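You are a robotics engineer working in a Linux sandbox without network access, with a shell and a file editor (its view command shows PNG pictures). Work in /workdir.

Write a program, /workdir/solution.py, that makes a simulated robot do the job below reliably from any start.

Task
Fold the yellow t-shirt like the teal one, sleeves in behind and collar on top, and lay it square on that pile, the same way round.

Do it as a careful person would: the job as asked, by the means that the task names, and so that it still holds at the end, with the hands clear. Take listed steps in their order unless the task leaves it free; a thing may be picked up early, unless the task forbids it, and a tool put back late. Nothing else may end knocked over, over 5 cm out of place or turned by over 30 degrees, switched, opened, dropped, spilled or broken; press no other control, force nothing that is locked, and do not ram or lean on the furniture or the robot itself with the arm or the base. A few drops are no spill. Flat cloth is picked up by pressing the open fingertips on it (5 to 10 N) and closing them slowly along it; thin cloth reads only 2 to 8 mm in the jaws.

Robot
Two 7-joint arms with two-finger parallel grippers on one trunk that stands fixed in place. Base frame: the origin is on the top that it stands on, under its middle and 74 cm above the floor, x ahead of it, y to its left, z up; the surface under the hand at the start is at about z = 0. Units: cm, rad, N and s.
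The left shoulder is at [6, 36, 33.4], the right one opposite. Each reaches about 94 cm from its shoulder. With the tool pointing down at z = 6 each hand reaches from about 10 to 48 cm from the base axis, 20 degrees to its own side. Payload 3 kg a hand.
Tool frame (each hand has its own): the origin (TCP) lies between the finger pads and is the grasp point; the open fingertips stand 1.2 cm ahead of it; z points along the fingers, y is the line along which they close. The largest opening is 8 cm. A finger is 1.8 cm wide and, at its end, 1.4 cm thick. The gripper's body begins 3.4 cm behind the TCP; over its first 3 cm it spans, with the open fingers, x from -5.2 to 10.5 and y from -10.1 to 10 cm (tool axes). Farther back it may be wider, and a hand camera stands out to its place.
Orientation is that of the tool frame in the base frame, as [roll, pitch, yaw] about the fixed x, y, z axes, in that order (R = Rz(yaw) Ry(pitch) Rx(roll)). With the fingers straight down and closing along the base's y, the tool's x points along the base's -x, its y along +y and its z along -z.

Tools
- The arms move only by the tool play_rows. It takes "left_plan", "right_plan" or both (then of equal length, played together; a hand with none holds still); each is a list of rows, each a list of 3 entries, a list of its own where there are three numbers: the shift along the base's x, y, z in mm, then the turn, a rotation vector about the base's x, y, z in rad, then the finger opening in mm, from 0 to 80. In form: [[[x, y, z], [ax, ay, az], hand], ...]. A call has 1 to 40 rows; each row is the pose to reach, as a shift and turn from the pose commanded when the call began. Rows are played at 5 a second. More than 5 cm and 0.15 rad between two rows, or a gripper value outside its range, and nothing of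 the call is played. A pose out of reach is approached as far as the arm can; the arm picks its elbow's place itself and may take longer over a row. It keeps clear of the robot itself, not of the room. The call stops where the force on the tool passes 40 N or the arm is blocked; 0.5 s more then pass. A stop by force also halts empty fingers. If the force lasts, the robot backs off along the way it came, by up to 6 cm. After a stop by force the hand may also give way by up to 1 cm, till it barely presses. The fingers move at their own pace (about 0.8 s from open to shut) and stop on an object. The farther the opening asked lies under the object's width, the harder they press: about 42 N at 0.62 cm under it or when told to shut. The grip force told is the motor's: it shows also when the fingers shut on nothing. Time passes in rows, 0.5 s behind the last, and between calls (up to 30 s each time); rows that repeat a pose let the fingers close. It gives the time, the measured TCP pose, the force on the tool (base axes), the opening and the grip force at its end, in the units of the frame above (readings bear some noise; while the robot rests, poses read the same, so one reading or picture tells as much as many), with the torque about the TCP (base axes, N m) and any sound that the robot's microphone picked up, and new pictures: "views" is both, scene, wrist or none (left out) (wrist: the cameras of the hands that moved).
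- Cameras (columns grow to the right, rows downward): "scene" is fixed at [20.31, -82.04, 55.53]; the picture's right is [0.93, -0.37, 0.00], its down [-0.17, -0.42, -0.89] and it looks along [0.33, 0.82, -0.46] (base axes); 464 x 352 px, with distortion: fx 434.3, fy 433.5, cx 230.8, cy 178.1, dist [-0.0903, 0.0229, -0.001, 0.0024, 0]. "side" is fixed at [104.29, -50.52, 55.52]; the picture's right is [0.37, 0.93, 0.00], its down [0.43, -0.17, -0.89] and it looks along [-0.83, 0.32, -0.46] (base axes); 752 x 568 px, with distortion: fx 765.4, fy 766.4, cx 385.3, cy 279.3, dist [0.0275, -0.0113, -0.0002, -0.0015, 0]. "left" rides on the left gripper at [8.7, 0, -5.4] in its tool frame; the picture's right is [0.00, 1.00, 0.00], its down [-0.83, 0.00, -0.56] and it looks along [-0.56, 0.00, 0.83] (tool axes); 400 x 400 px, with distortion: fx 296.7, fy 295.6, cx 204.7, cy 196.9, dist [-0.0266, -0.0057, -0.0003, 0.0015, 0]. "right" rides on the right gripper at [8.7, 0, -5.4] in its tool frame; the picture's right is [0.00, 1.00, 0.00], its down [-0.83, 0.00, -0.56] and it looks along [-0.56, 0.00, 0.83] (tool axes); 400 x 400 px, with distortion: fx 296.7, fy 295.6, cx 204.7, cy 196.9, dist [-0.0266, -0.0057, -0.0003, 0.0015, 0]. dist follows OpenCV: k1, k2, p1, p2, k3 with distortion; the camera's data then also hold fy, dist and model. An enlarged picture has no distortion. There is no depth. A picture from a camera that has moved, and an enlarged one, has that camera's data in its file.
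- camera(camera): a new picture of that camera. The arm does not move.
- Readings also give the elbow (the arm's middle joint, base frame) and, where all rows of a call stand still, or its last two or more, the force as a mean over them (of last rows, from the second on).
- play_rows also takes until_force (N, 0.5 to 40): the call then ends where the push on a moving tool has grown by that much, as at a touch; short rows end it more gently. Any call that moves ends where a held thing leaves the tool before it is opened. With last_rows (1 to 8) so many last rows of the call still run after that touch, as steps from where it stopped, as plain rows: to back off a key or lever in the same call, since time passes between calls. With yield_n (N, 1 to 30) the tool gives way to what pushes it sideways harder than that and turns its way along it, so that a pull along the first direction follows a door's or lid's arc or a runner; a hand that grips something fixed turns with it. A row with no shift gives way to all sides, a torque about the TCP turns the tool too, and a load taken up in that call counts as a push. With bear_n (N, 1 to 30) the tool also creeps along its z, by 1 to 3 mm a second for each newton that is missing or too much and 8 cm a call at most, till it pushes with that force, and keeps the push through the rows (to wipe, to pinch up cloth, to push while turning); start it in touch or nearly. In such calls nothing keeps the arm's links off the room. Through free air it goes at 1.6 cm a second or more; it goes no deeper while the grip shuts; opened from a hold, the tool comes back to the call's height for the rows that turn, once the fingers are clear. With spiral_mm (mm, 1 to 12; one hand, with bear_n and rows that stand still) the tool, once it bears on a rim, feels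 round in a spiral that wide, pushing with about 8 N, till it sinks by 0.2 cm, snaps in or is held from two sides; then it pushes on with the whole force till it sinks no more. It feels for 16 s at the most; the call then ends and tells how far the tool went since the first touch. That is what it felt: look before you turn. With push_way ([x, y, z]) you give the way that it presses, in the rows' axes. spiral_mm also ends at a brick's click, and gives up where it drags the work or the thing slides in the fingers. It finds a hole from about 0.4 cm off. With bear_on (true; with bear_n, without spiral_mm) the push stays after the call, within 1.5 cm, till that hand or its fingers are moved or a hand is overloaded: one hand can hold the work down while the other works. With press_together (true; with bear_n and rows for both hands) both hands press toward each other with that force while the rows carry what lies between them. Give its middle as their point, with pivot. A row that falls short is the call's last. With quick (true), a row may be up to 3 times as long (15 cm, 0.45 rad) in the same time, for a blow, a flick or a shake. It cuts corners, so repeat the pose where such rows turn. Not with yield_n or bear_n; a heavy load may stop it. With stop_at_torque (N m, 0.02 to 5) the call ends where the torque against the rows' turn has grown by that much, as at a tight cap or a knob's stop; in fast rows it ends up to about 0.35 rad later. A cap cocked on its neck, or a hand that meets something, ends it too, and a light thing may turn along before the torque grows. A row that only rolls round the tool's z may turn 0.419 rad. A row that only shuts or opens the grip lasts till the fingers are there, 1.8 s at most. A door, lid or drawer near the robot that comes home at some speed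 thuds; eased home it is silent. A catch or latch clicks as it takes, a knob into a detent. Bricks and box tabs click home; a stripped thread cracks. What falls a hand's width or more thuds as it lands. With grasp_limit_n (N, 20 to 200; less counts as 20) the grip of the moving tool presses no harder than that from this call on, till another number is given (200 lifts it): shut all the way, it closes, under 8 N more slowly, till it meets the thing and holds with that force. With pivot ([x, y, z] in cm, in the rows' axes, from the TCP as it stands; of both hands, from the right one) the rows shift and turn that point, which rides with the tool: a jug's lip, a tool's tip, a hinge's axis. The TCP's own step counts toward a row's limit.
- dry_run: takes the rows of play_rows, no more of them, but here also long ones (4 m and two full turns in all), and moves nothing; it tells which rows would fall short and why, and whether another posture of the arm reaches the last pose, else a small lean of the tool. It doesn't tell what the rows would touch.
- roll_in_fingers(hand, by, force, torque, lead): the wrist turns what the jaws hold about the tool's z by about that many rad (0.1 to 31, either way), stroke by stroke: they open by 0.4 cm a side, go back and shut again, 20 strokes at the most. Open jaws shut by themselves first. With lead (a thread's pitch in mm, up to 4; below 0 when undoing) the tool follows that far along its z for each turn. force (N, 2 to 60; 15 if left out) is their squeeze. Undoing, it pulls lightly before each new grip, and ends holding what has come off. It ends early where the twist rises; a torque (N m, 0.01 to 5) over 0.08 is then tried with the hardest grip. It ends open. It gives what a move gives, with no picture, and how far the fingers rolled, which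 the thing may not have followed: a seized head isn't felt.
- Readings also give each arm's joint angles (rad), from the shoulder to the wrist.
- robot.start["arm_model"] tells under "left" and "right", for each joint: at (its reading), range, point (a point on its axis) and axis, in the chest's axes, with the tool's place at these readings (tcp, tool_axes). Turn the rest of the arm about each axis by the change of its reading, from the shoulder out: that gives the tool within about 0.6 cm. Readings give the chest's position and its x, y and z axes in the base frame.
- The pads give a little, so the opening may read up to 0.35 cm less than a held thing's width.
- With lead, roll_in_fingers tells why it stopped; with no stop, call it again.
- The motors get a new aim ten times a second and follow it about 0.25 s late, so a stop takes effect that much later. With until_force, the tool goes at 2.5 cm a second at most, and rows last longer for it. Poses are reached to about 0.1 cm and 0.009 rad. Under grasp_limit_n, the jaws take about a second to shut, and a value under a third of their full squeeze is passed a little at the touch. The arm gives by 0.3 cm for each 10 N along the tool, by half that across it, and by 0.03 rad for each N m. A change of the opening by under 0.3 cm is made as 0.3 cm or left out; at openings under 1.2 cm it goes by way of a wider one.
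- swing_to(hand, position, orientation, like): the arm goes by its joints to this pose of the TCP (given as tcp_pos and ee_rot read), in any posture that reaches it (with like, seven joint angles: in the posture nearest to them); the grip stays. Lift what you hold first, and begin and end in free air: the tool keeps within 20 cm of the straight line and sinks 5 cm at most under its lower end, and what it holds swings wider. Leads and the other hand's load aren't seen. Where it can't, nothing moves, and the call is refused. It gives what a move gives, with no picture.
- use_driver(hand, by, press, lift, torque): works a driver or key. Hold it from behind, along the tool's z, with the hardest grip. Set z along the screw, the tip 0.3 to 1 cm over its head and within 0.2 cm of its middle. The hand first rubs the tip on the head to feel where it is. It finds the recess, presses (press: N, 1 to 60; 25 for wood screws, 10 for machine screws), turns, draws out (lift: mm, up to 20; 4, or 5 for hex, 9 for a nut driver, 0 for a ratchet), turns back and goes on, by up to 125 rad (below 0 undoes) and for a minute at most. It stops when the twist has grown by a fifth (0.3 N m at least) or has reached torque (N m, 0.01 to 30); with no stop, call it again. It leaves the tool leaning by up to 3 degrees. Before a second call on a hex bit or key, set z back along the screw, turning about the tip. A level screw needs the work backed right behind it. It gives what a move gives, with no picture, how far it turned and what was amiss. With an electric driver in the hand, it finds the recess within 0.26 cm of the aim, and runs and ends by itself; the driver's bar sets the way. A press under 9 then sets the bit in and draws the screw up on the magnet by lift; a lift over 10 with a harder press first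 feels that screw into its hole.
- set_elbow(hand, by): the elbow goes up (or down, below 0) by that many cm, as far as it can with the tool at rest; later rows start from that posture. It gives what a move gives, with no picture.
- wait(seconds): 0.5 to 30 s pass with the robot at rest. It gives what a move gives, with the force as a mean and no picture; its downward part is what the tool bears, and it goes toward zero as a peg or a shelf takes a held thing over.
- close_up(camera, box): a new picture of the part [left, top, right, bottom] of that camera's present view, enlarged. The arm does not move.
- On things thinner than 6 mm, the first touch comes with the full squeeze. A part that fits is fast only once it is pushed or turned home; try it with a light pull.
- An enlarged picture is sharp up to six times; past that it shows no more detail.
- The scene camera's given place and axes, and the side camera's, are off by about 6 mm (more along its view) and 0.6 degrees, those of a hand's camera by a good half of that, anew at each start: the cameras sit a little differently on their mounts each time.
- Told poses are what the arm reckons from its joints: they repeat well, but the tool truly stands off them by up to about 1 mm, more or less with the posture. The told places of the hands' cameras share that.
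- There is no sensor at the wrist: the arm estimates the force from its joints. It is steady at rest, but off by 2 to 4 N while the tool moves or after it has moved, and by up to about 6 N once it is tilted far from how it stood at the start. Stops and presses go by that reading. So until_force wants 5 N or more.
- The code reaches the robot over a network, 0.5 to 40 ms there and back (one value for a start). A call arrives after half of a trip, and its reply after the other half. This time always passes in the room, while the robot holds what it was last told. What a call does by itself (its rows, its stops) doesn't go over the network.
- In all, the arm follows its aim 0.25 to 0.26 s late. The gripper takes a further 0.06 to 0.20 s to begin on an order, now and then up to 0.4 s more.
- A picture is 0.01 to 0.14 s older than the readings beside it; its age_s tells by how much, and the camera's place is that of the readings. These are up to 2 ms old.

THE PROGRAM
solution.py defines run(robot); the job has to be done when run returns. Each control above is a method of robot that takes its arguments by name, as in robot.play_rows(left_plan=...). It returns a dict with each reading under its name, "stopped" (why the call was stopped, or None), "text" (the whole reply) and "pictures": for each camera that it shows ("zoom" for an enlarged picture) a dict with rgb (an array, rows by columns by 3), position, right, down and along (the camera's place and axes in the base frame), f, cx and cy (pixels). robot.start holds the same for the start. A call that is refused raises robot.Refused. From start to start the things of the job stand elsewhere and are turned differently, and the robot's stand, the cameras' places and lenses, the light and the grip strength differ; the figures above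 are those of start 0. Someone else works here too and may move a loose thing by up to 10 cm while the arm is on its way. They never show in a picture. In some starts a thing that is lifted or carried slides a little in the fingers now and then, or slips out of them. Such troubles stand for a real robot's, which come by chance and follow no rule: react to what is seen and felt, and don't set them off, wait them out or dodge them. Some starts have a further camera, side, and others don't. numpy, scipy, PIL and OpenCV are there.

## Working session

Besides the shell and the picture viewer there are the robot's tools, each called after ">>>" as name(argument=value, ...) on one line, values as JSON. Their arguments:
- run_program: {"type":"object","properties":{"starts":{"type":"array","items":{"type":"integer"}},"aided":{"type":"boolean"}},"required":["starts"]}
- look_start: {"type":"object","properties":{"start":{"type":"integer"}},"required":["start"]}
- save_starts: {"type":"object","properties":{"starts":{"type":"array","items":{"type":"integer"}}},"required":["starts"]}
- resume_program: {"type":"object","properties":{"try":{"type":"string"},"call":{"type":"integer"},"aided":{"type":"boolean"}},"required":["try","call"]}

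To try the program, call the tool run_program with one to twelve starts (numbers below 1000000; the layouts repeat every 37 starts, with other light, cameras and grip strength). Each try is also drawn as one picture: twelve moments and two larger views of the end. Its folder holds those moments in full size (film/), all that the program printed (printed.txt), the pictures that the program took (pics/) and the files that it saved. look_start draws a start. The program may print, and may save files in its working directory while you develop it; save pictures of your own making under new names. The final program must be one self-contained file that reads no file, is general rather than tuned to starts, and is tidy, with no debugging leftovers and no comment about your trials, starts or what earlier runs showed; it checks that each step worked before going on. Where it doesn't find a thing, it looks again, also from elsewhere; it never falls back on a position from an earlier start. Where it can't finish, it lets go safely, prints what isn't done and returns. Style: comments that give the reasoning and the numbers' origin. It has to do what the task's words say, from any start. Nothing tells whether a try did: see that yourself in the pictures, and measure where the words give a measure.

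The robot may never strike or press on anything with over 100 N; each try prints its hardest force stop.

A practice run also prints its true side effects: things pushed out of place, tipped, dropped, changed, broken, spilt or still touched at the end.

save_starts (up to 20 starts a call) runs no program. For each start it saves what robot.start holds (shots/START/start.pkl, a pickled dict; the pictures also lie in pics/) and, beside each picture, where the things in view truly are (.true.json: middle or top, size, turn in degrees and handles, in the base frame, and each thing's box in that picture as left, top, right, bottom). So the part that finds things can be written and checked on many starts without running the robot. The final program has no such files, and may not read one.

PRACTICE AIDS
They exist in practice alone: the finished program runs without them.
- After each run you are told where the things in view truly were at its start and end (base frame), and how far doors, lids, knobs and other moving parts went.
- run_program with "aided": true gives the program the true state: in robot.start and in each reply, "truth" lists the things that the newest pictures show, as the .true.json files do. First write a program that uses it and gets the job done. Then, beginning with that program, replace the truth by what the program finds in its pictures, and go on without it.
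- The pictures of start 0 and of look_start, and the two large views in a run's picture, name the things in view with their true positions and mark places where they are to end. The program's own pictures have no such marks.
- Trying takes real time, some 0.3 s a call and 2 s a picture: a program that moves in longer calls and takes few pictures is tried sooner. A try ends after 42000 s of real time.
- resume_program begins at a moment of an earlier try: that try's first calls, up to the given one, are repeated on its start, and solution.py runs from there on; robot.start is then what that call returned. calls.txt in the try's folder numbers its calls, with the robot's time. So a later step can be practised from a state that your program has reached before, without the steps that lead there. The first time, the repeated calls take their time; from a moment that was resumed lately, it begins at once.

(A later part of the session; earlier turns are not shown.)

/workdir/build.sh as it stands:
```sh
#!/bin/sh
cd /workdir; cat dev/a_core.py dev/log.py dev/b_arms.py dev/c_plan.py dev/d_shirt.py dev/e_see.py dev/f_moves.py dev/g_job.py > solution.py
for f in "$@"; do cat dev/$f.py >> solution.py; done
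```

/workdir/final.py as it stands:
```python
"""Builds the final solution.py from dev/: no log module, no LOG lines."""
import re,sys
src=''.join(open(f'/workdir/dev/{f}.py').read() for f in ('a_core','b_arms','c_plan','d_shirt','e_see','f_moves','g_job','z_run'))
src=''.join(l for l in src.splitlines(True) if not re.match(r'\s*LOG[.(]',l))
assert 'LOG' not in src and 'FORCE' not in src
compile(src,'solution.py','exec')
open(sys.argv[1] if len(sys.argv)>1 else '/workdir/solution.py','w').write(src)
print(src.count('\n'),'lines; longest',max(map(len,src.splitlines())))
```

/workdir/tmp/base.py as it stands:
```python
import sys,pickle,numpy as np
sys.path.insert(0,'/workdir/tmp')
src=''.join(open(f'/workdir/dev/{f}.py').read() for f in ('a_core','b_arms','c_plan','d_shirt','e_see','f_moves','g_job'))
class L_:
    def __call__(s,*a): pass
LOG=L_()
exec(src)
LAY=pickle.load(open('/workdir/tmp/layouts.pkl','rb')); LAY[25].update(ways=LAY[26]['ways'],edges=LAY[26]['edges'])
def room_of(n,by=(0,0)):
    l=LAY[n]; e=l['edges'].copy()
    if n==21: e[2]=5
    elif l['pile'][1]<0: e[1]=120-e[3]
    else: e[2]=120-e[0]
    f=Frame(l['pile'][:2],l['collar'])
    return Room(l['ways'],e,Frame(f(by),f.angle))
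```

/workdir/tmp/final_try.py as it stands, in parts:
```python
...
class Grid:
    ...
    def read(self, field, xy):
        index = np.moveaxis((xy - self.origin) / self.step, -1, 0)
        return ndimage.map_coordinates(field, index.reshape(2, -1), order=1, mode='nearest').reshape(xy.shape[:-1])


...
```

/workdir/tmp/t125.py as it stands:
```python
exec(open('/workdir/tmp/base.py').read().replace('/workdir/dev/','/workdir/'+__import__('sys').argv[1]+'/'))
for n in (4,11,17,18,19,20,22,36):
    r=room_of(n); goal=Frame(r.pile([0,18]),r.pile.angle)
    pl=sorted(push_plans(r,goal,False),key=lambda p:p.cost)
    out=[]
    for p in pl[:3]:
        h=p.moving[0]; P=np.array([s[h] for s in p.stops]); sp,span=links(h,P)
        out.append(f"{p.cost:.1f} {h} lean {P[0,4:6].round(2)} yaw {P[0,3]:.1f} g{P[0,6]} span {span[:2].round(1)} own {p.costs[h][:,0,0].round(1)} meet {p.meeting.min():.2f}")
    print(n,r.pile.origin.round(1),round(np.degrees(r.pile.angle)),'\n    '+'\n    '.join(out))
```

```bash
cd /workdir; sed -n 251,480p dev/g_job.py; cat tmp/m1.txt; grep -E 'FAILED|SETBACK|END ' tmp/mock/x_start{0,1,2,5,11,18,21,13}/log.txt | cut -c1-200
```

```text
        """Make the most advanced lay that the shirt's shape allows, or else shake it out; also after four lays in vain."""
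        tops = find_tops(shape)
        # With less than a third of the shirt in view, or near a cuff, a corner is not the hem's.
        corners = [c for c in shape.corners() if c.flaw < 1.5 * CLEAN_CORNER and shape.area > 480
                   and all(length(c.apex - top(CUFF)) > 11 for _, top in tops)]
        LOG('tops', [(round(f, 2), t.sign) for f, t in tops], 'corners', [(round(float(c.flaw), 2), c.apex.round(1).tolist()) for c in shape.corners()[:4]])
        for lay in (self.lay_on_side, self.lay_by_hem, self.lay_by_shoulders):
            attempt = lay.__name__, len(self.lays)
            if len(self.lays) < 4 and 'side' not in self.lays and self.tried[attempt] < 3:
                self.tried[attempt] += 1
                try:
                    return lay(shape, tops, corners)
                except NoWay:
                    LOG('NoWay', lay.__name__)
                    continue
        grips = self.shake_grips(shape, tops, corners)
        skip = self.tried['shake'] // 2 % max(len(grips), 1)  # Each spot gets two goes.
        self.tried['shake'] += 1
        for spot, heading, part, side in (grips[skip:] + grips[:skip])[:4]:
            try:
                LOG('CONE', spot, part, side)
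                return self.shake_out(shape, self.room.spot(spot), heading, part, side)
            except NoWay:
                if self.holding:
                    raise
        raise Setback('no part of the shirt is in reach')

    # Folding and stacking. Each step first checks the result of the one before, and gives False if that is no good.

    def fold(self, shape, tracks, pinch, stage, sweep):
        tracks = [with_sweep(track, np.append(sweep, 0)) for track in tracks]
        stops, _ = self.take(shape, [Plan(self.room, facing(pair(hand, *tracks)), dict.fromkeys(HANDS, pinch),
                                          twist_cost=FOLD_TWIST_COST) for hand in HANDS])
        self.stage = stage
        self.lift(*at_speed(stops[:-1], 15))
        self.release(HANDS, stops[-1] if any(sweep) else None)

    def fold_far_side(self, shape):
        """Fold the open side over by its cuff and hem corner, if the shirt is face down and all edges lie within 2 cm."""
        far = [top for flaw, top in find_tops(shape) if top.sign != self.berth.sign and flaw < 0.45]
        if not far or face_up(shape, far[0]):
            return False
        flaw, frame = fit(shape, FLAT_SIDE, far[0])
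        neck = frame([frame.local(far[0].origin)[0], 0])
        frame = Frame(neck, bearing(neck - frame([0, -43])), frame.sign)
        ys = np.arange(-39, -5, 3)
        near = -shape.extent(frame, 0, ys, -1) - fold_line(ys)
        bottom = shape.extent(frame, 1, np.arange(-5, 14, 3), -1) + 43.3
        side = shape.extent(frame, 0, ys[:7], 1) - 16.5
        cuff = shape.tip(far[0](CUFF), frame.axes[0] + 0.25 * frame.axes[1], 3.5, self.room, self.inset(0.9))
        hem = shape.tip(frame(HEM_CORNER), frame.axes[0] - frame.axes[1], 6, self.room, self.inset(1.0))
        LOG('half-laid flaw', flaw, 'worst', abs(np.r_[near, bottom, side]).max(), 'near', near.round(1), 'bottom', bottom.round(1), 'far', side.round(1))
        if cuff is None or hem is None or abs(np.r_[near, bottom, side]).max() > 2.0:
            return False
        # Each pinch goes to its mirror image. The fold's roll and the pinch take up cloth, so the mirror lies 1.3 cm
        # (0.8 at the hem) outside the fold line; it gives a little way where the first fold came out wide.
        mirrors = FOLDS[1] + 1.3 - 0.2 * near[-4:].mean(), FOLDS[0] + 0.8 - 0.2 * near[:4].mean()
        tracks = []
        for spot, mirror, end_z in zip((cuff, hem), mirrors, (3.5, 3.0)):
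            (x, y), z = frame.local(spot), self.room.spot(spot)[2]
            tracks.append(frame(arc((x, y), (2 * mirror - x - 0.5 * (z - 1.5), y), z, end_z)))
        self.centre, self.heading = frame([0, -21]), frame.angle
        self.fold(shape, tracks, AT_SEAM, 'strip', np.zeros(2))
        return True

    def fold_in_half(self, shape):
        """Fold the hem up to the shoulders, if the strip has its collar in the middle and its edges within 2.5 cm."""
        frame = squared(shape, self.heading)
        frame = Frame(frame([0, shape.extent(frame, 1, [0], 1)[0] + 1.3]), frame.angle)
        flaw, collar = fit(shape, COLLAR, frame)
        ys = np.arange(-40, -5, 3)
        edges = np.array([way * shape.extent(frame, 0, ys, way) for way in (1, -1)])
        bottom = shape.extent(frame, 1, (1, -1) * (edges[:, 0] - 1.8), -1)
        LOG('strip collar', flaw, frame.local(collar.origin), wrap(collar.angle - frame.angle), 'edges', edges.round(1), 'bottom', bottom)
        if (flaw > 0.4 or abs(frame.local(collar.origin)[0]) > 2
                or abs(edges - fold_line(ys)).max() > 2.5 or abs(bottom + 43).max() > 4):
            return False
        # The hem is let go 8 cm short of the top, and the fingers sweep on to brush its curl flat. That leaves it hidden
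        # behind the shoulders, and the packet as long as the pile.
        tracks = []
        for way, edge, y in zip((1, -1), edges[:, 0], bottom + self.inset(1.1)):
            track = arc((way * (edge - self.inset(0.8)), y), (way * (edges[:, 0].mean() - 0.8), -50.3 - y), 1.5, 4.2)
            tracks.append(frame(track + np.outer([0, 1, 1, 1, 0.6], [way * SPREAD, 0, 0])))
        self.centre = frame([0, -11])
        self.fold(shape, tracks, AT_STRIP, 'packet', 3.5 * frame.axes[1])
        return True

    def packet_grips(self, shape, frame, size):
        """The pinches at the two ends of the packet's fold, their x on the pile, and how much hangs from them."""
        y = shape.extent(frame, 1, [-6, 6], -1).mean() + self.inset(1.6)
        xs = np.array([shape.extent(frame, 0, [y + 1], way)[0] - way * self.inset(1.3) for way in (1, -1)])
        grips = pair(corner_hand(self.room), *(self.room.spot(frame([x, y])) for x in xs))
        return grips, -xs - np.sign(xs) * SPREAD / 2, size[1] / 2 - y

    def transfer(self, shape):
        """Lay the packet on the pile, if it has about the right size, is face down, and is not on the pile already.

        The pile is first brought within reach of both hands, if need be, and measured afresh.
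        """
        frame, size = measure_packet(shape, self.heading)
        if abs(size - [2 * FOLDS[1], 21]).max() > 3.5 or shape.printed > 1.5 or self.room.off_pile(frame.origin) < 5:
            return False
        grips, xs, hang = self.packet_grips(shape, frame, size)
        dock = best_dock(self.room, shape.outline, grips, 9)[1]
        if self.tried['docking'] < (1 if dock is self.room.pile else 2):
            self.tried['docking'] += 1
            self.move_bare_pile(dock)
            return True
        plan = self.carry_plan(grips, dict.fromkeys(HANDS, AT_PACKET), landing(self.room, xs, hang), 0, None, CARRY_TWIST_COST)
        stops, _ = self.take(shape, [plan])
        LOG('TRANSFER')
        self.stage, self.centre, self.heading = 'landed', self.room.pile.origin, self.room.pile.angle
        self.carry_and_lay(stops, speeds=(17, 14, 10))  # Slower than the other lays, so that the layers do not swing apart.
        return True

    def check_landing(self, shape):
        """Accept a neat packet that is face up; while there is plenty of time, only with a margin for measuring error."""
        pile = self.room.pile
        limit = 0.92 if self.arms.reading['time_s'] < LAST_FRESH_START / 2 else 1
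        if untidiness(shape, pile) > limit or not face_up(shape, Frame(pile([0, PILE_HALF[1]]), pile.angle)):
            return False
        packet = measure_packet(shape, pile.angle)[0]  # It now hides the pile, which is followed by its seat under it.
        self.stage, self.seat = 'home', Frame(packet.local(pile.origin), pile.angle - packet.angle)
        return self.bring_home(shape)

    def bring_home(self, shape):
        """Push the pile back to within 2.5 cm of its place, half of what is allowed, and see that the packet is unspoilt.

        The limit is wider than for the landing, since the pile's own place is no longer seen.
        """
        packet = measure_packet(shape, self.room.pile.angle)[0]
        self.room.pile = Frame(packet(self.seat.origin), packet.angle + self.seat.angle)
        LOG('HOME', self.home.local(self.room.pile.origin), np.degrees(wrap(self.room.pile.angle - self.home.angle)), untidiness(shape, self.room.pile))
        if length(self.room.pile.origin - self.home.origin) < 2.5:
            self.stage = 'done' if untidiness(shape, self.room.pile) < 1.25 else 'open'
        else:
            self.push_pile(self.home, loaded=True)
            self.centre = self.room.pile.origin
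        return True

    # Going on, and giving up

    def late(self):
        return self.arms.reading['time_s'] > LAST_FRESH_START

    def put_down(self):
        """Lower what is held to just above the pile's height, over the place that it was meant for, and let go."""
        for hand in list(self.holding):
            self.arms.move({hand: np.r_[self.centre, PILE_TOP + 4, self.arms.now(hand)[3:]]})
        self.release(list(self.holding))

    def recover(self):
        """Free the hands after a setback. Cloth that hangs high or beyond the table is never just dropped.

        One hand keeps it, and goes straight on to shake it out; if that has failed before, it puts it down.
        """
        self.holding = {h for h in self.holding if self.arms.width(h) > EMPTY}
        aloft = [h for h in self.holding if self.arms.now(h)[2] > 16 or self.room.inside_edge(self.arms.now(h)[:2]) < 0]
        keeper = max(aloft, key=lambda h: self.room.free(self.arms.now(h)[:2]), default=None)
        self.release([h for h in HANDS if h != keeper and (self.arms.grip[h] < 50 or self.arms.now(h)[2] < 12)])
        if keeper and not self.late() and not self.tried['held']:
            self.tried['held'] += 1
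            now = self.arms.now(keeper)
            self.shake_out(None, now[:3], now[3], 'held')
        self.put_down()

    def step(self, shape):
        """Do the stage's step, or else repeat the one before it (a slip may have undone it), or else open the shirt anew."""
        steps = dict(side=[self.fold_far_side], strip=[self.fold_in_half, self.fold_far_side],
                     packet=[self.transfer, self.fold_in_half], landed=[self.check_landing, self.transfer],
                     home=[self.bring_home], open=[])
        self.tried[self.stage, len(self.lays)] += 1
        if self.tried[self.stage, len(self.lays)] < 7 and any(step(shape) for step in steps[self.stage]):
            return
        if self.stage == 'home':
            raise Lost('the shirt is on the pile, but pushing that back to its place failed')
        if self.late() and ('side' in self.lays or not self.lays):
            raise Lost('the shirt is not folded neatly on the pile, and there is no time to begin again')
        self.stage = 'open'
        if length(self.room.pile.origin - self.waiting.origin) > 9 and self.tried['clearing'] < 2:  # Still at its dock.
            self.tried['clearing'] += 1
            self.push_pile(self.waiting, loaded=True)
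        else:
            self.open_out(shape)

    def work(self):
        shape = self.survey()
        for _ in range(MOST_STEPS):
            if self.arms.reading['time_s'] > TIME_LIMIT:
                break
            try:
                if shape is None:
                    self.recover()
                elif not self.room.docks:
                    self.make_room(shape)
                    if self.waiting is self.home:  # Nothing has moved, so the shape still holds.
                        continue
                else:
                    self.step(shape)
                if self.stage == 'done':
                    return
                shape = self.see_shirt()
            except self.setbacks as why:
                LOG('SETBACK', why, '' if isinstance(why, Setback) else 'FAILED ' + __import__('traceback').format_exc()[-900:])
                self.tried[self.stage, len(self.lays)] += isinstance(why, NoWay)  # That is less likely to mend by itself.
                shape = None
        raise Lost('time ran out before the shirt lay folded on the pile')

    def tidy_up(self):
        """Put down what is held and leave the pile where it was found. Tells whether that worked."""
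        self.tried['held'] += 1
        for _ in range(4):
            try:
                self.recover()
                if length(self.room.pile.origin - self.home.origin) < 3:
                    return True
                self.push_pile(self.home, loaded=True)
            except self.setbacks:
                continue
        return False

    def run(self):
        try:
            self.work()
            LOG('END done')
        except Lost as why:
            print('Not done:', why)
            LOG('END lost', why)
            if self.room and not self.tidy_up():
                print('Not done: the pile is not back in its place')
tmp/mock/x_start0/log.txt:END LAY hem [37.06, -11.66] 340 drag 7
tmp/mock/x_start0/log.txt:END done
tmp/mock/x_start1/log.txt:END LAY shoulders [36.47, 19.29] 140 drag 11
tmp/mock/x_start1/log.txt:END done
tmp/mock/x_start2/log.txt:END LAY shoulders [34.47, 17.29] 140 drag 11
tmp/mock/x_start2/log.txt:END done
tmp/mock/x_start11/log.txt:END LAY shoulders [28.27, -9.0] 150 drag 11
tmp/mock/x_start11/log.txt:END done
tmp/mock/x_start18/log.txt:END LAY hem [36.77, -18.64] 140 drag 7
tmp/mock/x_start18/log.txt:END done
tmp/mock/x_start21/log.txt:END LAY hem [37.06, -7.66] 340 drag 7
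tmp/mock/x_start21/log.txt:END done
tmp/mock/x_start13/log.txt:END LAY shoulders [36.47, 17.29] 140 drag 11
tmp/mock/x_start13/log.txt:END done
```

```bash
cd /workdir; (OMP_NUM_THREADS=1 timeout 400 python tmp/t111.py 21 2 18 > tmp/m1.txt 2>&1 &) ; python final.py tmp/final_try.py; OMP_NUM_THREADS=1 timeout 300 python tmp/t125.py dev 2>&1 | tail -30 | cut -c1-200; sleep 45; cat tmp/m1.txt | cut -c1-220; python - <<'E'
import ast,builtins,sys
src=open('/workdir/tmp/final_try.py').read(); t=ast.parse(src)
# unused locals / undefined names, poor man's
glob={n.name for n in t.body if isinstance(n,(ast.FunctionDef,ast.ClassDef))}
for n in t.body:
    if isinstance(n,ast.Assign):
        for x in n.targets:
            glob|={y.id for y in ast.walk(x) if isinstance(y,ast.Name)}
    if isinstance(n,(ast.Import,ast.ImportFrom)): glob|={(a.asname or a.name) for a in n.names}
used={y.id for y in ast.walk(t) if isinstance(y,ast.Name) and isinstance(y.ctx,ast.Load)}
attrs={y.attr for y in ast.walk(t) if isinstance(y,ast.Attribute) and isinstance(y.ctx,ast.Load)}
print('unused globals',glob-used)
for c in [n for n in t.body if isinstance(n,ast.ClassDef)]:
    print(c.name,'unused methods',[f.name for f in c.body if isinstance(f,ast.FunctionDef) and f.name not in attrs and not f.name.startswith('__')])
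print('attrs never read',{y.attr for y in ast.walk(t) if isinstance(y,ast.Attribute) and isinstance(y.ctx,ast.Store)}-attrs)
funcs=[n for n in t.body if isinstance(n,ast.FunctionDef)]+[f for c in t.body if isinstance(c,ast.ClassDef) for f in c.body if isinstance(f,ast.FunctionDef)]
for f in funcs:
    st={y.id for y in ast.walk(f) if isinstance(y,ast.Name) and isinstance(y.ctx,ast.Store)}|{a.arg for a in ast.walk(f) if isinstance(a,ast.arg)}|{h.name for h in ast.walk(f) if isinstance(h,ast.ExceptHandler) and h.name}|{g.name for g in ast.walk(f) if isinstance(g,ast.FunctionDef) and g is not f}
    ld={y.id for y in ast.walk(f) if isinstance(y,ast.Name) and isinstance(y.ctx,ast.Load)}
    if st-ld-{'_','self'}: print(f.name,'unused',st-ld-{'_','self'})
    if ld-st-glob-set(dir(builtins)): print(f.name,'UNDEFINED',ld-st-glob-set(dir(builtins)))
E
```

```text
1970 lines; longest 137
    17.9 right lean [0.11 0.52] yaw -2.3 g0.0 span [27.8 26.8] own [0.9 0.4 0.5 0.7 1.2] meet 0.00
    81.0 right lean [0.31 0.32] yaw -2.3 g80.0 span [22.3 21.1] own [  1.1   3.   43.8 117.3  56.2] meet 0.00
11 [ 25.7 -44.3] 44 
    14.7 right lean [0.13 0.51] yaw -2.4 g0.0 span [23.3 22.2] own [ 1.1  1.2  9.  19.4 11.1] meet 0.00
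    19.0 right lean [0.13 0.51] yaw -2.4 g0.0 span [25.2 24.2] own [0.9 0.5 1.1 2.1 2.8] meet 0.00
    472.0 right lean [0.32 0.31] yaw -2.4 g80.0 span [19.8 18.8] own [ 15.6  55.9 501.5 664.2 159.6] meet 0.00
17 [ 25.7 -44.5] 48 
    7.8 right lean [0.09 0.52] yaw -2.3 g0.0 span [24.5 23.4] own [0.9 0.6 3.1 9.5 7.8] meet 0.00
    18.3 right lean [0.09 0.52] yaw -2.3 g0.0 span [26.5 25.4] own [0.9 0.5 0.6 1.2 1.9] meet 0.00
    286.4 right lean [0.3  0.33] yaw -2.3 g80.0 span [21.1 19.9] own [  3.7  13.5 186.9 416.7 157.5] meet 0.00
18 [ 25.7 -44. ] 47 
    12.0 right lean [0.1  0.52] yaw -2.3 g0.0 span [23.8 22.7] own [ 1.   0.9  5.9 15.6 10.5] meet 0.00
    18.7 right lean [0.1  0.52] yaw -2.3 g0.0 span [25.8 24.7] own [0.9 0.5 0.9 1.7 2.4] meet 0.00
    416.4 right lean [0.31 0.33] yaw -2.3 g80.0 span [20.4 19.3] own [  8.   30.1 345.  599.7 180.3] meet 0.00
19 [ 27.  -46.5] 45 
    2.7 right lean [0.12 0.52] yaw -2.4 g0.0 span [25.8 24.7] own [0.9 0.5 0.9 1.8 2.4] meet 0.00
    17.9 right lean [0.12 0.52] yaw -2.4 g0.0 span [27.8 26.8] own [0.9 0.4 0.5 0.7 1.3] meet 0.00
    50.4 right lean [0.32 0.32] yaw -2.4 g80.0 span [22.1 21.1] own [ 1.3  3.3 35.9 72.2 28. ] meet 0.00
20 [ 25.9 -45.5] 45 
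    5.5 right lean [0.12 0.52] yaw -2.4 g0.0 span [24.6 23.6] own [0.9 0.6 2.4 6.3 5.4] meet 0.00
    18.2 right lean [0.12 0.52] yaw -2.4 g0.0 span [26.6 25.6] own [0.9 0.5 0.6 1.  1.7] meet 0.00
    190.1 right lean [0.32 0.32] yaw -2.4 g80.0 span [21.1 20. ] own [  3.4  11.8 140.8 274.5  95.1] meet 0.00
22 [ 26.9 -45.7] 47 
    3.0 right lean [0.1  0.52] yaw -2.3 g0.0 span [25.6 24.6] own [0.9 0.5 1.  2.3 2.8] meet 0.00
    17.9 right lean [0.1  0.52] yaw -2.3 g0.0 span [27.6 26.6] own [0.9 0.4 0.5 0.7 1.4] meet 0.00
    70.9 right lean [0.31 0.33] yaw -2.3 g80.0 span [22.  20.9] own [  1.4   4.   47.6 102.2  40.9] meet 0.00
36 [ 26.3 -44.9] 48 
    4.5 right lean [0.09 0.52] yaw -2.3 g0.0 span [25.  23.9] own [0.9 0.5 1.8 4.8 4.6] meet 0.00
    18.1 right lean [0.09 0.52] yaw -2.3 g0.0 span [27. 26.] own [0.9 0.4 0.5 0.9 1.6] meet 0.00
    153.4 right lean [0.3  0.33] yaw -2.3 g80.0 span [21.5 20.4] own [  2.3   7.7 100.4 222.4  86.9] meet 0.00
21 edges [65. 73.] waiting [0. 0.] [48. 27.] docks [(0.0, [0, 0]), (0.6, [-3, 0]), (0.6, [3, 0])]
     side r 2.2 [38, -14]/330+ d4 | l 3.0 [46, -12]/70+ d9 | l 3.0 [34, -10]/110- d9
     hem r 0.8 [39, -4]/350+ d11 | l 1.2 [34, -9]/110+ d11
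     shoulders l 0.5 [35, -10]/250+ d11 | r 0.5 [39, -16]/290+ d11
     wide r 0.1 [25, -29]/200- d14 | l 0.4 [30, -28]/230+ d14
     24 s
2 edges [58. 40.] waiting [-30.  -0.] [ 22. -10.] docks [(0.0, [0, 0]), (0.5, [-3, 0]), (0.6, [-6, 0])]
     side r 8.7 [46, 20]/320- d4 | l 12.6 [42, 20]/330- d14 | l 22.8 [42, 18]/120+ d9 | r 57.1 [24, 20]/220+ d14
     hem r 1.9 [39, 16]/330+ d11 | l 3.6 [35, 15]/140+ d3
     shoulders l 3.4 [34, 15]/140+ d11 | r 4.2 [38, 11]/320+ d3
     wide r 2.2 [50, 28]/50+ d14 | l 2.7 [30, 20]/110+ d14
unused globals {'run'}
Grid unused methods []
Arms unused methods []
Room unused methods []
Plan unused methods []
Frame unused methods []
Shape unused methods []
Setback unused methods []
NoWay unused methods []
Lost unused methods []
Worker unused methods []
Job unused methods []
attrs never read set()
find_table unused {'v'}
push_pile unused {'plan'}
lay_by_hem unused {'tops'}
lay_by_shoulders unused {'corners'}
```

```bash
cd /workdir; cat tmp/m1.txt | tail -8 | cut -c1-200; grep -E '^(waiting|sites side|docks)' runs/032_start335/log.txt runs/032_start346/log.txt runs/032_start354/log.txt | cut -c1-200; grep -E '^(waiting|sites side|docks)' tmp/mock/x_start{2,13,21}/log.txt | cut -c1-200; cat tmp/t111.py
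```

```text
     wide r 2.9 [25, 19]/150- d14 | l 4.7 [23, 11]/160+ d14
     18 s
18 edges [39. 68.] waiting [0. 0.] [ 26. -44.] docks [(0.0, [0, 18]), (0.1, [0, 21]), (0.2, [0, 24])]
     side l 2.4 [42, -4]/140+ d4 | l 3.1 [32, -12]/150- d9 | r 4.4 [28, -6]/220+ d4 | r 7.0 [30, -12]/170- d4
     hem l 1.2 [35, -16]/150+ d7 | r 1.5 [37, -10]/340+ d7
     shoulders l 1.4 [28, -9]/150+ d11 | r 1.7 [42, -17]/330+ d7
     wide r 0.4 [29, -26]/230- d14 | l 0.6 [30, -26]/230+ d14
     20 s
runs/032_start335/log.txt:docks [(0.2, [0.0, 0.0]), (0.9, [3.0, 0.0]), (0.9, [-3.0, -0.0]), (1.0, [6.0, 0.0])]
runs/032_start335/log.txt:sites side left [16.2, 16.3, 16.5]
runs/032_start335/log.txt:sites side right [15.4, 15.7, 15.8]
runs/032_start335/log.txt:waiting [0.0, 0.0] 41.38
runs/032_start335/log.txt:docks [(1.2, [0.0, 0.0]), (1.7, [-3.0, -0.0]), (1.8, [-6.0, -0.0]), (1.8, [3.0, 0.0])]
runs/032_start335/log.txt:sites side left [14.2, 14.5, 15.0]
runs/032_start335/log.txt:sites side right [8.9, 9.3, 9.3]
runs/032_start335/log.txt:waiting [-30.0, 0.0] 17.43
runs/032_start335/log.txt:docks [(0.5, [0.0, 0.0]), (1.0, [6.0, 0.0]), (1.0, [3.0, 0.0]), (1.0, [9.0, -0.0])]
runs/032_start335/log.txt:sites side left [7.2, 7.5, 7.5]
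runs/032_start335/log.txt:sites side right [9.8, 10.1, 10.2]
runs/032_start335/log.txt:waiting [12.0, -0.0] 16.41
runs/032_start346/log.txt:docks [(0.2, [0.0, 0.0]), (0.8, [-3.0, -0.0]), (0.9, [3.0, 0.0]), (1.0, [-6.0, 0.0])]
runs/032_start346/log.txt:sites side left [14.3, 15.2, 15.5]
runs/032_start346/log.txt:sites side right [15.8, 16.1, 16.4]
runs/032_start346/log.txt:waiting [0.0, 0.0] 38.63
runs/032_start346/log.txt:docks [(1.2, [0.0, 0.0]), (1.7, [-3.0, -0.0]), (1.8, [-6.0, 0.0]), (1.8, [-9.0, -0.0])]
runs/032_start346/log.txt:sites side left [12.4, 13.8, 16.2]
runs/032_start346/log.txt:sites side right [5.7, 5.9, 6.1]
runs/032_start346/log.txt:waiting [-30.0, 0.0] 12.38
runs/032_start346/log.txt:docks [(0.5, [0.0, 0.0]), (1.0, [3.0, 0.0]), (1.0, [6.0, -0.0]), (1.0, [9.0, -0.0])]
runs/032_start346/log.txt:sites side left [6.7, 7.2, 8.1]
runs/032_start346/log.txt:sites side right [9.2, 9.5, 9.8]
runs/032_start346/log.txt:waiting [15.0, 0.0] 14.55
runs/032_start354/log.txt:docks [(0.3, [0.0, 0.0]), (0.9, [-3.0, -0.0]), (0.9, [3.0, 0.0]), (1.0, [-6.0, -0.0])]
runs/032_start354/log.txt:sites side left [3.0, 3.1, 3.1]
runs/032_start354/log.txt:sites side right [2.5, 2.5, 2.6]
runs/032_start354/log.txt:waiting [0.0, 0.0] 4.06
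tmp/mock/x_start2/log.txt:docks [(0.2, [0.0, 0.0]), (0.9, [3.0, -0.0]), (0.9, [-3.0, 0.0]), (1.0, [6.0, -0.0])]
tmp/mock/x_start2/log.txt:sites side left [17.3, 17.5, 17.9]
tmp/mock/x_start2/log.txt:sites side right [17.8, 18.1, 18.4]
tmp/mock/x_start2/log.txt:waiting [0.0, 0.0] 42.76
tmp/mock/x_start2/log.txt:docks [(1.2, [0.0, 0.0]), (1.8, [-3.0, 0.0]), (1.8, [-6.0, 0.0]), (1.9, [3.0, -0.0])]
tmp/mock/x_start2/log.txt:sites side left [12.8, 13.1, 13.5]
tmp/mock/x_start2/log.txt:sites side right [9.3, 9.6, 9.7]
tmp/mock/x_start2/log.txt:waiting [-30.0, 0.0] 18.92
tmp/mock/x_start2/log.txt:docks [(0.5, [0.0, 0.0]), (1.0, [6.0, -0.0]), (1.0, [3.0, -0.0]), (1.0, [9.0, 0.0])]
tmp/mock/x_start2/log.txt:sites side left [8.8, 11.7, 13.2]
tmp/mock/x_start2/log.txt:sites side right [11.3, 11.6, 11.8]
tmp/mock/x_start2/log.txt:waiting [12.0, 0.0] 20.21
tmp/mock/x_start13/log.txt:docks [(0.2, [0.0, 0.0]), (0.8, [-3.0, -0.0]), (0.8, [3.0, 0.0]), (1.0, [-6.0, -0.0])]
tmp/mock/x_start13/log.txt:sites side left [13.9, 14.5, 15.4]
tmp/mock/x_start13/log.txt:sites side right [11.1, 11.4, 11.7]
tmp/mock/x_start13/log.txt:waiting [0.0, 0.0] 35.33
tmp/mock/x_start13/log.txt:docks [(1.1, [0.0, 0.0]), (1.6, [-3.0, -0.0]), (1.6, [-6.0, -0.0]), (1.7, [-9.0, -0.0])]
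tmp/mock/x_start13/log.txt:sites side left [21.3, 21.7, 22.0]
tmp/mock/x_start13/log.txt:sites side right [6.0, 6.2, 6.3]
tmp/mock/x_start13/log.txt:waiting [-30.0, -0.0] 13.05
tmp/mock/x_start13/log.txt:docks [(0.5, [0.0, 0.0]), (1.0, [3.0, 0.0]), (1.0, [6.0, 0.0]), (1.0, [9.0, 0.0])]
tmp/mock/x_start13/log.txt:sites side left [11.0, 11.1, 11.3]
tmp/mock/x_start13/log.txt:sites side right [9.9, 10.4, 10.5]
tmp/mock/x_start13/log.txt:waiting [15.0, 0.0] 17.8
tmp/mock/x_start21/log.txt:docks [(0.3, [0.0, 0.0]), (0.9, [-3.0, -0.0]), (0.9, [3.0, 0.0]), (1.0, [-6.0, 0.0])]
tmp/mock/x_start21/log.txt:sites side left [3.0, 3.0, 3.1]
tmp/mock/x_start21/log.txt:sites side right [2.5, 3.0, 3.1]
tmp/mock/x_start21/log.txt:waiting [0.0, 0.0] 4.07
exec(open('/workdir/tmp/base.py').read())
import time
def desc(s,y=-21): return f"{s.total:.1f} {s.frame([0,y]).round().astype(int).tolist()}/{np.degrees(s.frame.angle):.0f}{'+' if s.frame.sign>0 else '-'} d{s.lay.drag}"
def show(room,tag):
    print(tag,room.pile.origin.round(),'docks',[(round(float(c),1),home.local(d.origin).round().astype(int).tolist()) for c,d in sorted(room.docks,key=lambda d:d[0])[:3]])
    for kind in KINDS:
        best={}
        for h in HANDS:
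            for s in sites(room,kind,h):
                best.setdefault((h[0],s.frame.sign) if kind=='side' else h[0],s)
        print('    ',kind,' | '.join(f"{k[0]} {desc(s,0 if kind=='wide' else -21)}" for k,s in sorted(best.items(),key=lambda kv:kv[1].total)),flush=True)
KINDS=os.environ.get('KINDS','side hem shoulders wide').split() if 'os' in dir() else None
import os
KINDS=os.environ.get('KINDS','side hem shoulders wide').split()
for n in map(int,sys.argv[1:]):
    r=room_of(n); home=r.pile
    rooms=list(waiting_rooms(r))
    for room in (rooms[1:] if home.origin[1]>0 and n!=21 else rooms[:1]):
        t=time.time(); room.docks=find_docks(room,home)
        show(room,f'{n} edges {r.edges[[0,3]]} waiting {home.local(room.pile.origin).round()}'); print('     %.0f s'%(time.time()-t))
```

```bash
cd /workdir; ./build.sh x17; cp -r dev dev_x22; python -c "import ast;ast.parse(open('solution.py').read())"; tail -5 solution.py; df -h . | tail -1
```

```text
    except Done:
        LOG('END capped')
    except Exception:
        import traceback
        LOG('FAILED', traceback.format_exc()[-900:])
/dev/vda        252G  3.4G   78G   5% /
```

>>> run_program(starts=[388,391,392,390,378,404,372,382,394,395,401,381], aided=true)

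```text
start 388: the program ran to its end; ended at 265 s after 120 calls; force stops 0; side effects: none; picture: runs/033_start388/film.png
truly, at the start (base frame, cm): yellow t-shirt middle [39.7, -16.6, 2.8], its own corners (two of the hem, then the upper outer ends) [[33.2, -17.7, 0.2], [39.5, -24.3, 0.2], [43.4, -25.5, 0.1], [32.2, -11.0, 0.1]], the middle of its top edge [49.6, -14.2, 0.2], 20% lying open; folded teal t-shirt middle [25.7, -44.0, 3.1], turned -43.0 degrees; folded white t-shirt middle [25.3, -43.8, 1.0], turned -45.0 degrees
truly, at the end (base frame, cm): yellow t-shirt middle [24.4, -44.0, 5.5], its own corners (two of the hem, then the upper outer ends) [[24.7, -33.9, 5.5], [35.8, -39.6, 4.9], [23.0, -39.0, 5.8], [28.9, -43.2, 6.2]], the middle of its top edge [29.4, -33.8, 4.3], 29% lying open; folded teal t-shirt middle [25.5, -42.2, 3.1], turned -31.0 degrees; folded white t-shirt middle [24.8, -41.6, 1.0], turned -34.0 degrees

start 391: the program ran to its end; ended at 239 s after 107 calls; force stops 2, the hardest at 40 N; side effects: none; picture: runs/033_start391/film.png
truly, at the start (base frame, cm): yellow t-shirt middle [21.5, 14.1, 2.8], its own corners (two of the hem, then the upper outer ends) [[28.0, 13.6, 0.2], [23.4, 21.6, 0.2], [19.9, 23.6, 0.1], [27.4, 6.9, 0.1]], the middle of its top edge [11.3, 14.1, 0.2], 21% lying open; folded teal t-shirt middle [48.4, 26.8, 3.1], turned 94.0 degrees; folded white t-shirt middle [48.4, 26.2, 1.0], turned 92.0 degrees
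truly, at the end (base frame, cm): yellow t-shirt middle [49.8, 27.5, 5.4], its own corners (two of the hem, then the upper outer ends) [[42.5, 18.7, 4.3], [43.6, 32.3, 4.8], [44.7, 24.5, 4.7], [43.5, 31.7, 5.8]], the middle of its top edge [37.6, 29.0, 4.3], 30% lying open; folded teal t-shirt middle [48.4, 26.8, 3.1], turned 94.0 degrees; folded white t-shirt middle [48.4, 26.2, 1.0], turned 92.0 degrees

start 392: the program ran to its end; ended at 269 s after 127 calls; force stops 0; side effects: none; picture: runs/033_start392/film.png
truly, at the start (base frame, cm): yellow t-shirt middle [46.7, -26.9, 2.8], its own corners (two of the hem, then the upper outer ends) [[42.3, -31.9, 0.2], [51.5, -33.0, 0.2], [55.2, -31.4, 0.1], [37.3, -27.4, 0.1]], the middle of its top edge [52.8, -18.8, 0.2], 21% lying open; folded teal t-shirt middle [26.9, -45.7, 3.1], turned -43.0 degrees; folded white t-shirt middle [26.5, -45.6, 1.0], turned -46.0 degrees
truly, at the end (base frame, cm): yellow t-shirt middle [25.5, -46.0, 5.5], its own corners (two of the hem, then the upper outer ends) [[24.8, -35.1, 5.0], [32.8, -40.3, 4.9], [22.8, -39.7, 5.5], [31.5, -44.8, 6.5]], the middle of its top edge [33.4, -37.6, 4.3], 28% lying open; folded teal t-shirt middle [26.1, -43.9, 3.1], turned -34.0 degrees; folded white t-shirt middle [25.4, -43.2, 1.0], turned -36.0 degrees

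start 390: the program ran to its end; ended at 257 s after 120 calls; force stops 0; side effects: none; picture: runs/033_start390/film.png
truly, at the start (base frame, cm): yellow t-shirt middle [50.2, -25.8, 2.8], its own corners (two of the hem, then the upper outer ends) [[43.8, -27.1, 0.2], [50.4, -33.5, 0.2], [54.4, -34.5, 0.1], [42.5, -20.5, 0.1]], the middle of its top edge [60.0, -22.9, 0.2], 20% lying open; folded teal t-shirt middle [25.9, -45.5, 3.1], turned -45.0 degrees; folded white t-shirt middle [25.6, -45.4, 1.0], turned -48.0 degrees
truly, at the end (base frame, cm): yellow t-shirt middle [23.2, -45.1, 5.3], its own corners (two of the hem, then the upper outer ends) [[23.0, -36.0, 4.9], [32.6, -41.8, 4.8], [22.3, -37.7, 5.4], [29.5, -42.2, 5.9]], the middle of its top edge [29.9, -35.2, 4.3], 30% lying open; folded teal t-shirt middle [24.8, -44.4, 3.1], turned -34.0 degrees; folded white t-shirt middle [24.1, -43.6, 1.0], turned -37.0 degrees

start 378: the program ran to its end; ended at 487 s after 213 calls; force stops 0; side effects: child pile was pushed out of place; picture: runs/033_start378/film.png
truly, at the start (base frame, cm): yellow t-shirt middle [28.3, 37.1, 2.8], its own corners (two of the hem, then the upper outer ends) [[33.0, 32.5, 0.2], [34.7, 41.6, 0.2], [33.3, 45.4, 0.1], [28.2, 27.8, 0.1]], the middle of its top edge [20.5, 43.8, 0.2], 20% lying open; folded teal t-shirt middle [46.7, 14.3, 3.1], turned 51.0 degrees; folded white t-shirt middle [46.2, 13.8, 1.0], turned 48.0 degrees
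truly, at the end (base frame, cm): yellow t-shirt middle [31.8, 19.4, 0.7], its own corners (two of the hem, then the upper outer ends) [[45.5, 13.5, 0.2], [20.3, -1.3, 1.3], [34.5, -0.3, 0.2], [38.4, 46.1, 1.2]], the middle of its top edge [43.7, 23.1, 0.2], 53% lying open

start 404: the program ran to its end; ended at 296 s after 137 calls; force stops 0; side effects: none; picture: runs/033_start404/film.png
truly, at the start (base frame, cm): yellow t-shirt middle [26.8, 39.0, 2.8], its own corners (two of the hem, then the upper outer ends) [[27.7, 32.5, 0.2], [34.6, 38.7, 0.2], [35.8, 42.5, 0.1], [21.1, 31.7, 0.1]], the middle of its top edge [24.7, 49.0, 0.2], 20% lying open; folded teal t-shirt middle [44.2, 18.1, 3.1], turned 49.0 degrees; folded white t-shirt middle [43.8, 17.7, 1.0], turned 46.0 degrees
truly, at the end (base frame, cm): yellow t-shirt middle [44.7, 17.8, 5.5], its own corners (two of the hem, then the upper outer ends) [[33.5, 19.8, 4.8], [41.3, 26.7, 4.4], [37.6, 17.8, 6.0], [45.1, 24.0, 5.2]], the middle of its top edge [36.0, 25.6, 4.2], 28% lying open; folded teal t-shirt middle [44.1, 17.4, 3.1], turned 47.0 degrees; folded white t-shirt middle [43.9, 17.5, 1.0], turned 46.0 degrees

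start 372: the program ran to its end; ended at 338 s after 171 calls; force stops 0; side effects: none; picture: runs/033_start372/film.png
truly, at the start (base frame, cm): yellow t-shirt middle [25.2, 30.7, 2.8], its own corners (two of the hem, then the upper outer ends) [[27.8, 24.7, 0.2], [32.8, 32.3, 0.2], [33.0, 36.4, 0.1], [21.6, 22.2, 0.1]], the middle of its top edge [20.6, 39.8, 0.2], 21% lying open; folded teal t-shirt middle [43.6, 10.8, 3.1], turned 43.0 degrees; folded white t-shirt middle [43.6, 10.7, 1.0], turned 40.0 degrees
truly, at the end (base frame, cm): yellow t-shirt middle [45.7, 8.6, 5.4], its own corners (two of the hem, then the upper outer ends) [[35.8, 14.9, 5.2], [45.3, 20.0, 4.7], [39.8, 10.1, 6.0], [46.8, 12.5, 5.5]], the middle of its top edge [38.4, 16.7, 4.9], 28% lying open; folded teal t-shirt middle [44.7, 10.1, 3.1], turned 37.0 degrees; folded white t-shirt middle [45.2, 10.5, 1.0], turned 37.0 degrees

start 382: the program ran to its end; ended at 322 s after 162 calls; force stops 1, the hardest at 40 N; side effects: none; picture: runs/033_start382/film.png
truly, at the start (base frame, cm): yellow t-shirt middle [49.7, -33.0, 2.8], its own corners (two of the hem, then the upper outer ends) [[43.6, -35.4, 0.2], [51.2, -40.6, 0.2], [55.2, -40.9, 0.1], [41.2, -29.1, 0.1]], the middle of its top edge [58.8, -28.6, 0.2], 20% lying open; folded teal t-shirt middle [28.5, -54.9, 3.1], turned -45.0 degrees; folded white t-shirt middle [28.2, -54.8, 1.0], turned -48.0 degrees
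truly, at the end (base frame, cm): yellow t-shirt middle [28.6, -57.4, 5.3], its own corners (two of the hem, then the upper outer ends) [[29.1, -49.0, 4.3], [35.8, -55.4, 4.7], [28.6, -51.5, 5.3], [36.6, -55.4, 5.6]], the middle of its top edge [38.8, -48.6, 4.3], 30% lying open; folded teal t-shirt middle [29.8, -55.8, 3.1], turned -42.0 degrees; folded white t-shirt middle [29.6, -55.5, 1.0], turned -45.0 degrees

start 394: the program ran to its end; ended at 324 s after 144 calls; force stops 0; side effects: none; picture: runs/033_start394/film.png
truly, at the start (base frame, cm): yellow t-shirt middle [40.5, -18.7, 2.8], its own corners (two of the hem, then the upper outer ends) [[34.4, -21.2, 0.2], [42.0, -26.3, 0.2], [46.1, -26.6, 0.1], [31.9, -14.9, 0.1]], the middle of its top edge [49.6, -14.2, 0.2], 20% lying open; folded teal t-shirt middle [26.9, -47.5, 3.1], turned -41.0 degrees; folded white t-shirt middle [26.5, -47.0, 1.0], turned -43.0 degrees
truly, at the end (base frame, cm): yellow t-shirt middle [24.7, -47.8, 5.5], its own corners (two of the hem, then the upper outer ends) [[25.0, -40.6, 5.1], [32.3, -42.8, 5.1], [23.0, -43.2, 5.7], [29.7, -43.2, 6.5]], the middle of its top edge [32.4, -39.2, 4.3], 28% lying open; folded teal t-shirt middle [26.3, -46.0, 3.1], turned -30.0 degrees; folded white t-shirt middle [25.6, -45.3, 1.0], turned -33.0 degrees

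start 395: the program ran to its end; ended at 284 s after 122 calls; force stops 0; side effects: none; picture: runs/033_start395/film.png
truly, at the start (base frame, cm): yellow t-shirt middle [48.9, -31.8, 2.8], its own corners (two of the hem, then the upper outer ends) [[43.6, -35.7, 0.2], [52.2, -38.7, 0.2], [56.2, -38.0, 0.1], [39.6, -30.2, 0.1]], the middle of its top edge [56.6, -25.2, 0.2], 21% lying open; folded teal t-shirt middle [34.8, -52.2, 3.1], turned -40.0 degrees; folded white t-shirt middle [34.4, -51.7, 1.0], turned -43.0 degrees
truly, at the end (base frame, cm): yellow t-shirt middle [33.9, -53.7, 5.4], its own corners (two of the hem, then the upper outer ends) [[35.5, -47.0, 4.9], [41.9, -50.0, 4.9], [33.0, -48.7, 5.2], [41.6, -51.4, 6.2]], the middle of its top edge [41.5, -44.3, 4.3], 28% lying open; folded teal t-shirt middle [35.8, -52.6, 3.1], turned -37.0 degrees; folded white t-shirt middle [35.3, -51.9, 1.0], turned -40.0 degrees

start 401: the program ran to its end; ended at 433 s after 198 calls; force stops 0; side effects: none; picture: runs/033_start401/film.png
truly, at the start (base frame, cm): yellow t-shirt middle [36.8, -24.4, 2.8], its own corners (two of the hem, then the upper outer ends) [[30.7, -26.7, 0.2], [38.2, -32.0, 0.2], [42.2, -32.4, 0.1], [28.4, -20.3, 0.1]], the middle of its top edge [46.0, -20.1, 0.2], 21% lying open; folded teal t-shirt middle [24.1, -49.0, 3.1], turned -39.0 degrees; folded white t-shirt middle [23.7, -48.5, 1.0], turned -42.0 degrees
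truly, at the end (base frame, cm): yellow t-shirt middle [38.2, -25.3, 0.7], its own corners (two of the hem, then the upper outer ends) [[46.4, -25.2, 0.9], [45.5, -51.7, 0.4], [61.5, -20.4, 0.7], [14.4, -14.7, 1.1]], the middle of its top edge [38.4, -8.2, 0.2], 68% lying open

start 381: the program ran to its end; ended at 246 s after 120 calls; force stops 0; side effects: none; picture: runs/033_start381/film.png
truly, at the start (base frame, cm): yellow t-shirt middle [43.7, -23.0, 2.8], its own corners (two of the hem, then the upper outer ends) [[37.8, -25.9, 0.2], [45.8, -30.4, 0.2], [49.9, -30.4, 0.1], [34.9, -19.8, 0.1]], the middle of its top edge [52.4, -17.8, 0.2], 21% lying open; folded teal t-shirt middle [25.7, -44.3, 3.1], turned -46.0 degrees; folded white t-shirt middle [25.4, -44.3, 1.0], turned -48.0 degrees
truly, at the end (base frame, cm): yellow t-shirt middle [23.9, -44.8, 5.5], its own corners (two of the hem, then the upper outer ends) [[27.4, -37.4, 4.3], [33.0, -43.5, 4.9], [23.7, -38.7, 5.6], [31.2, -43.2, 6.1]], the middle of its top edge [31.3, -35.4, 4.3], 28% lying open; folded teal t-shirt middle [25.4, -43.8, 3.1], turned -42.0 degrees; folded white t-shirt middle [25.2, -43.5, 1.0], turned -45.0 degrees
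```

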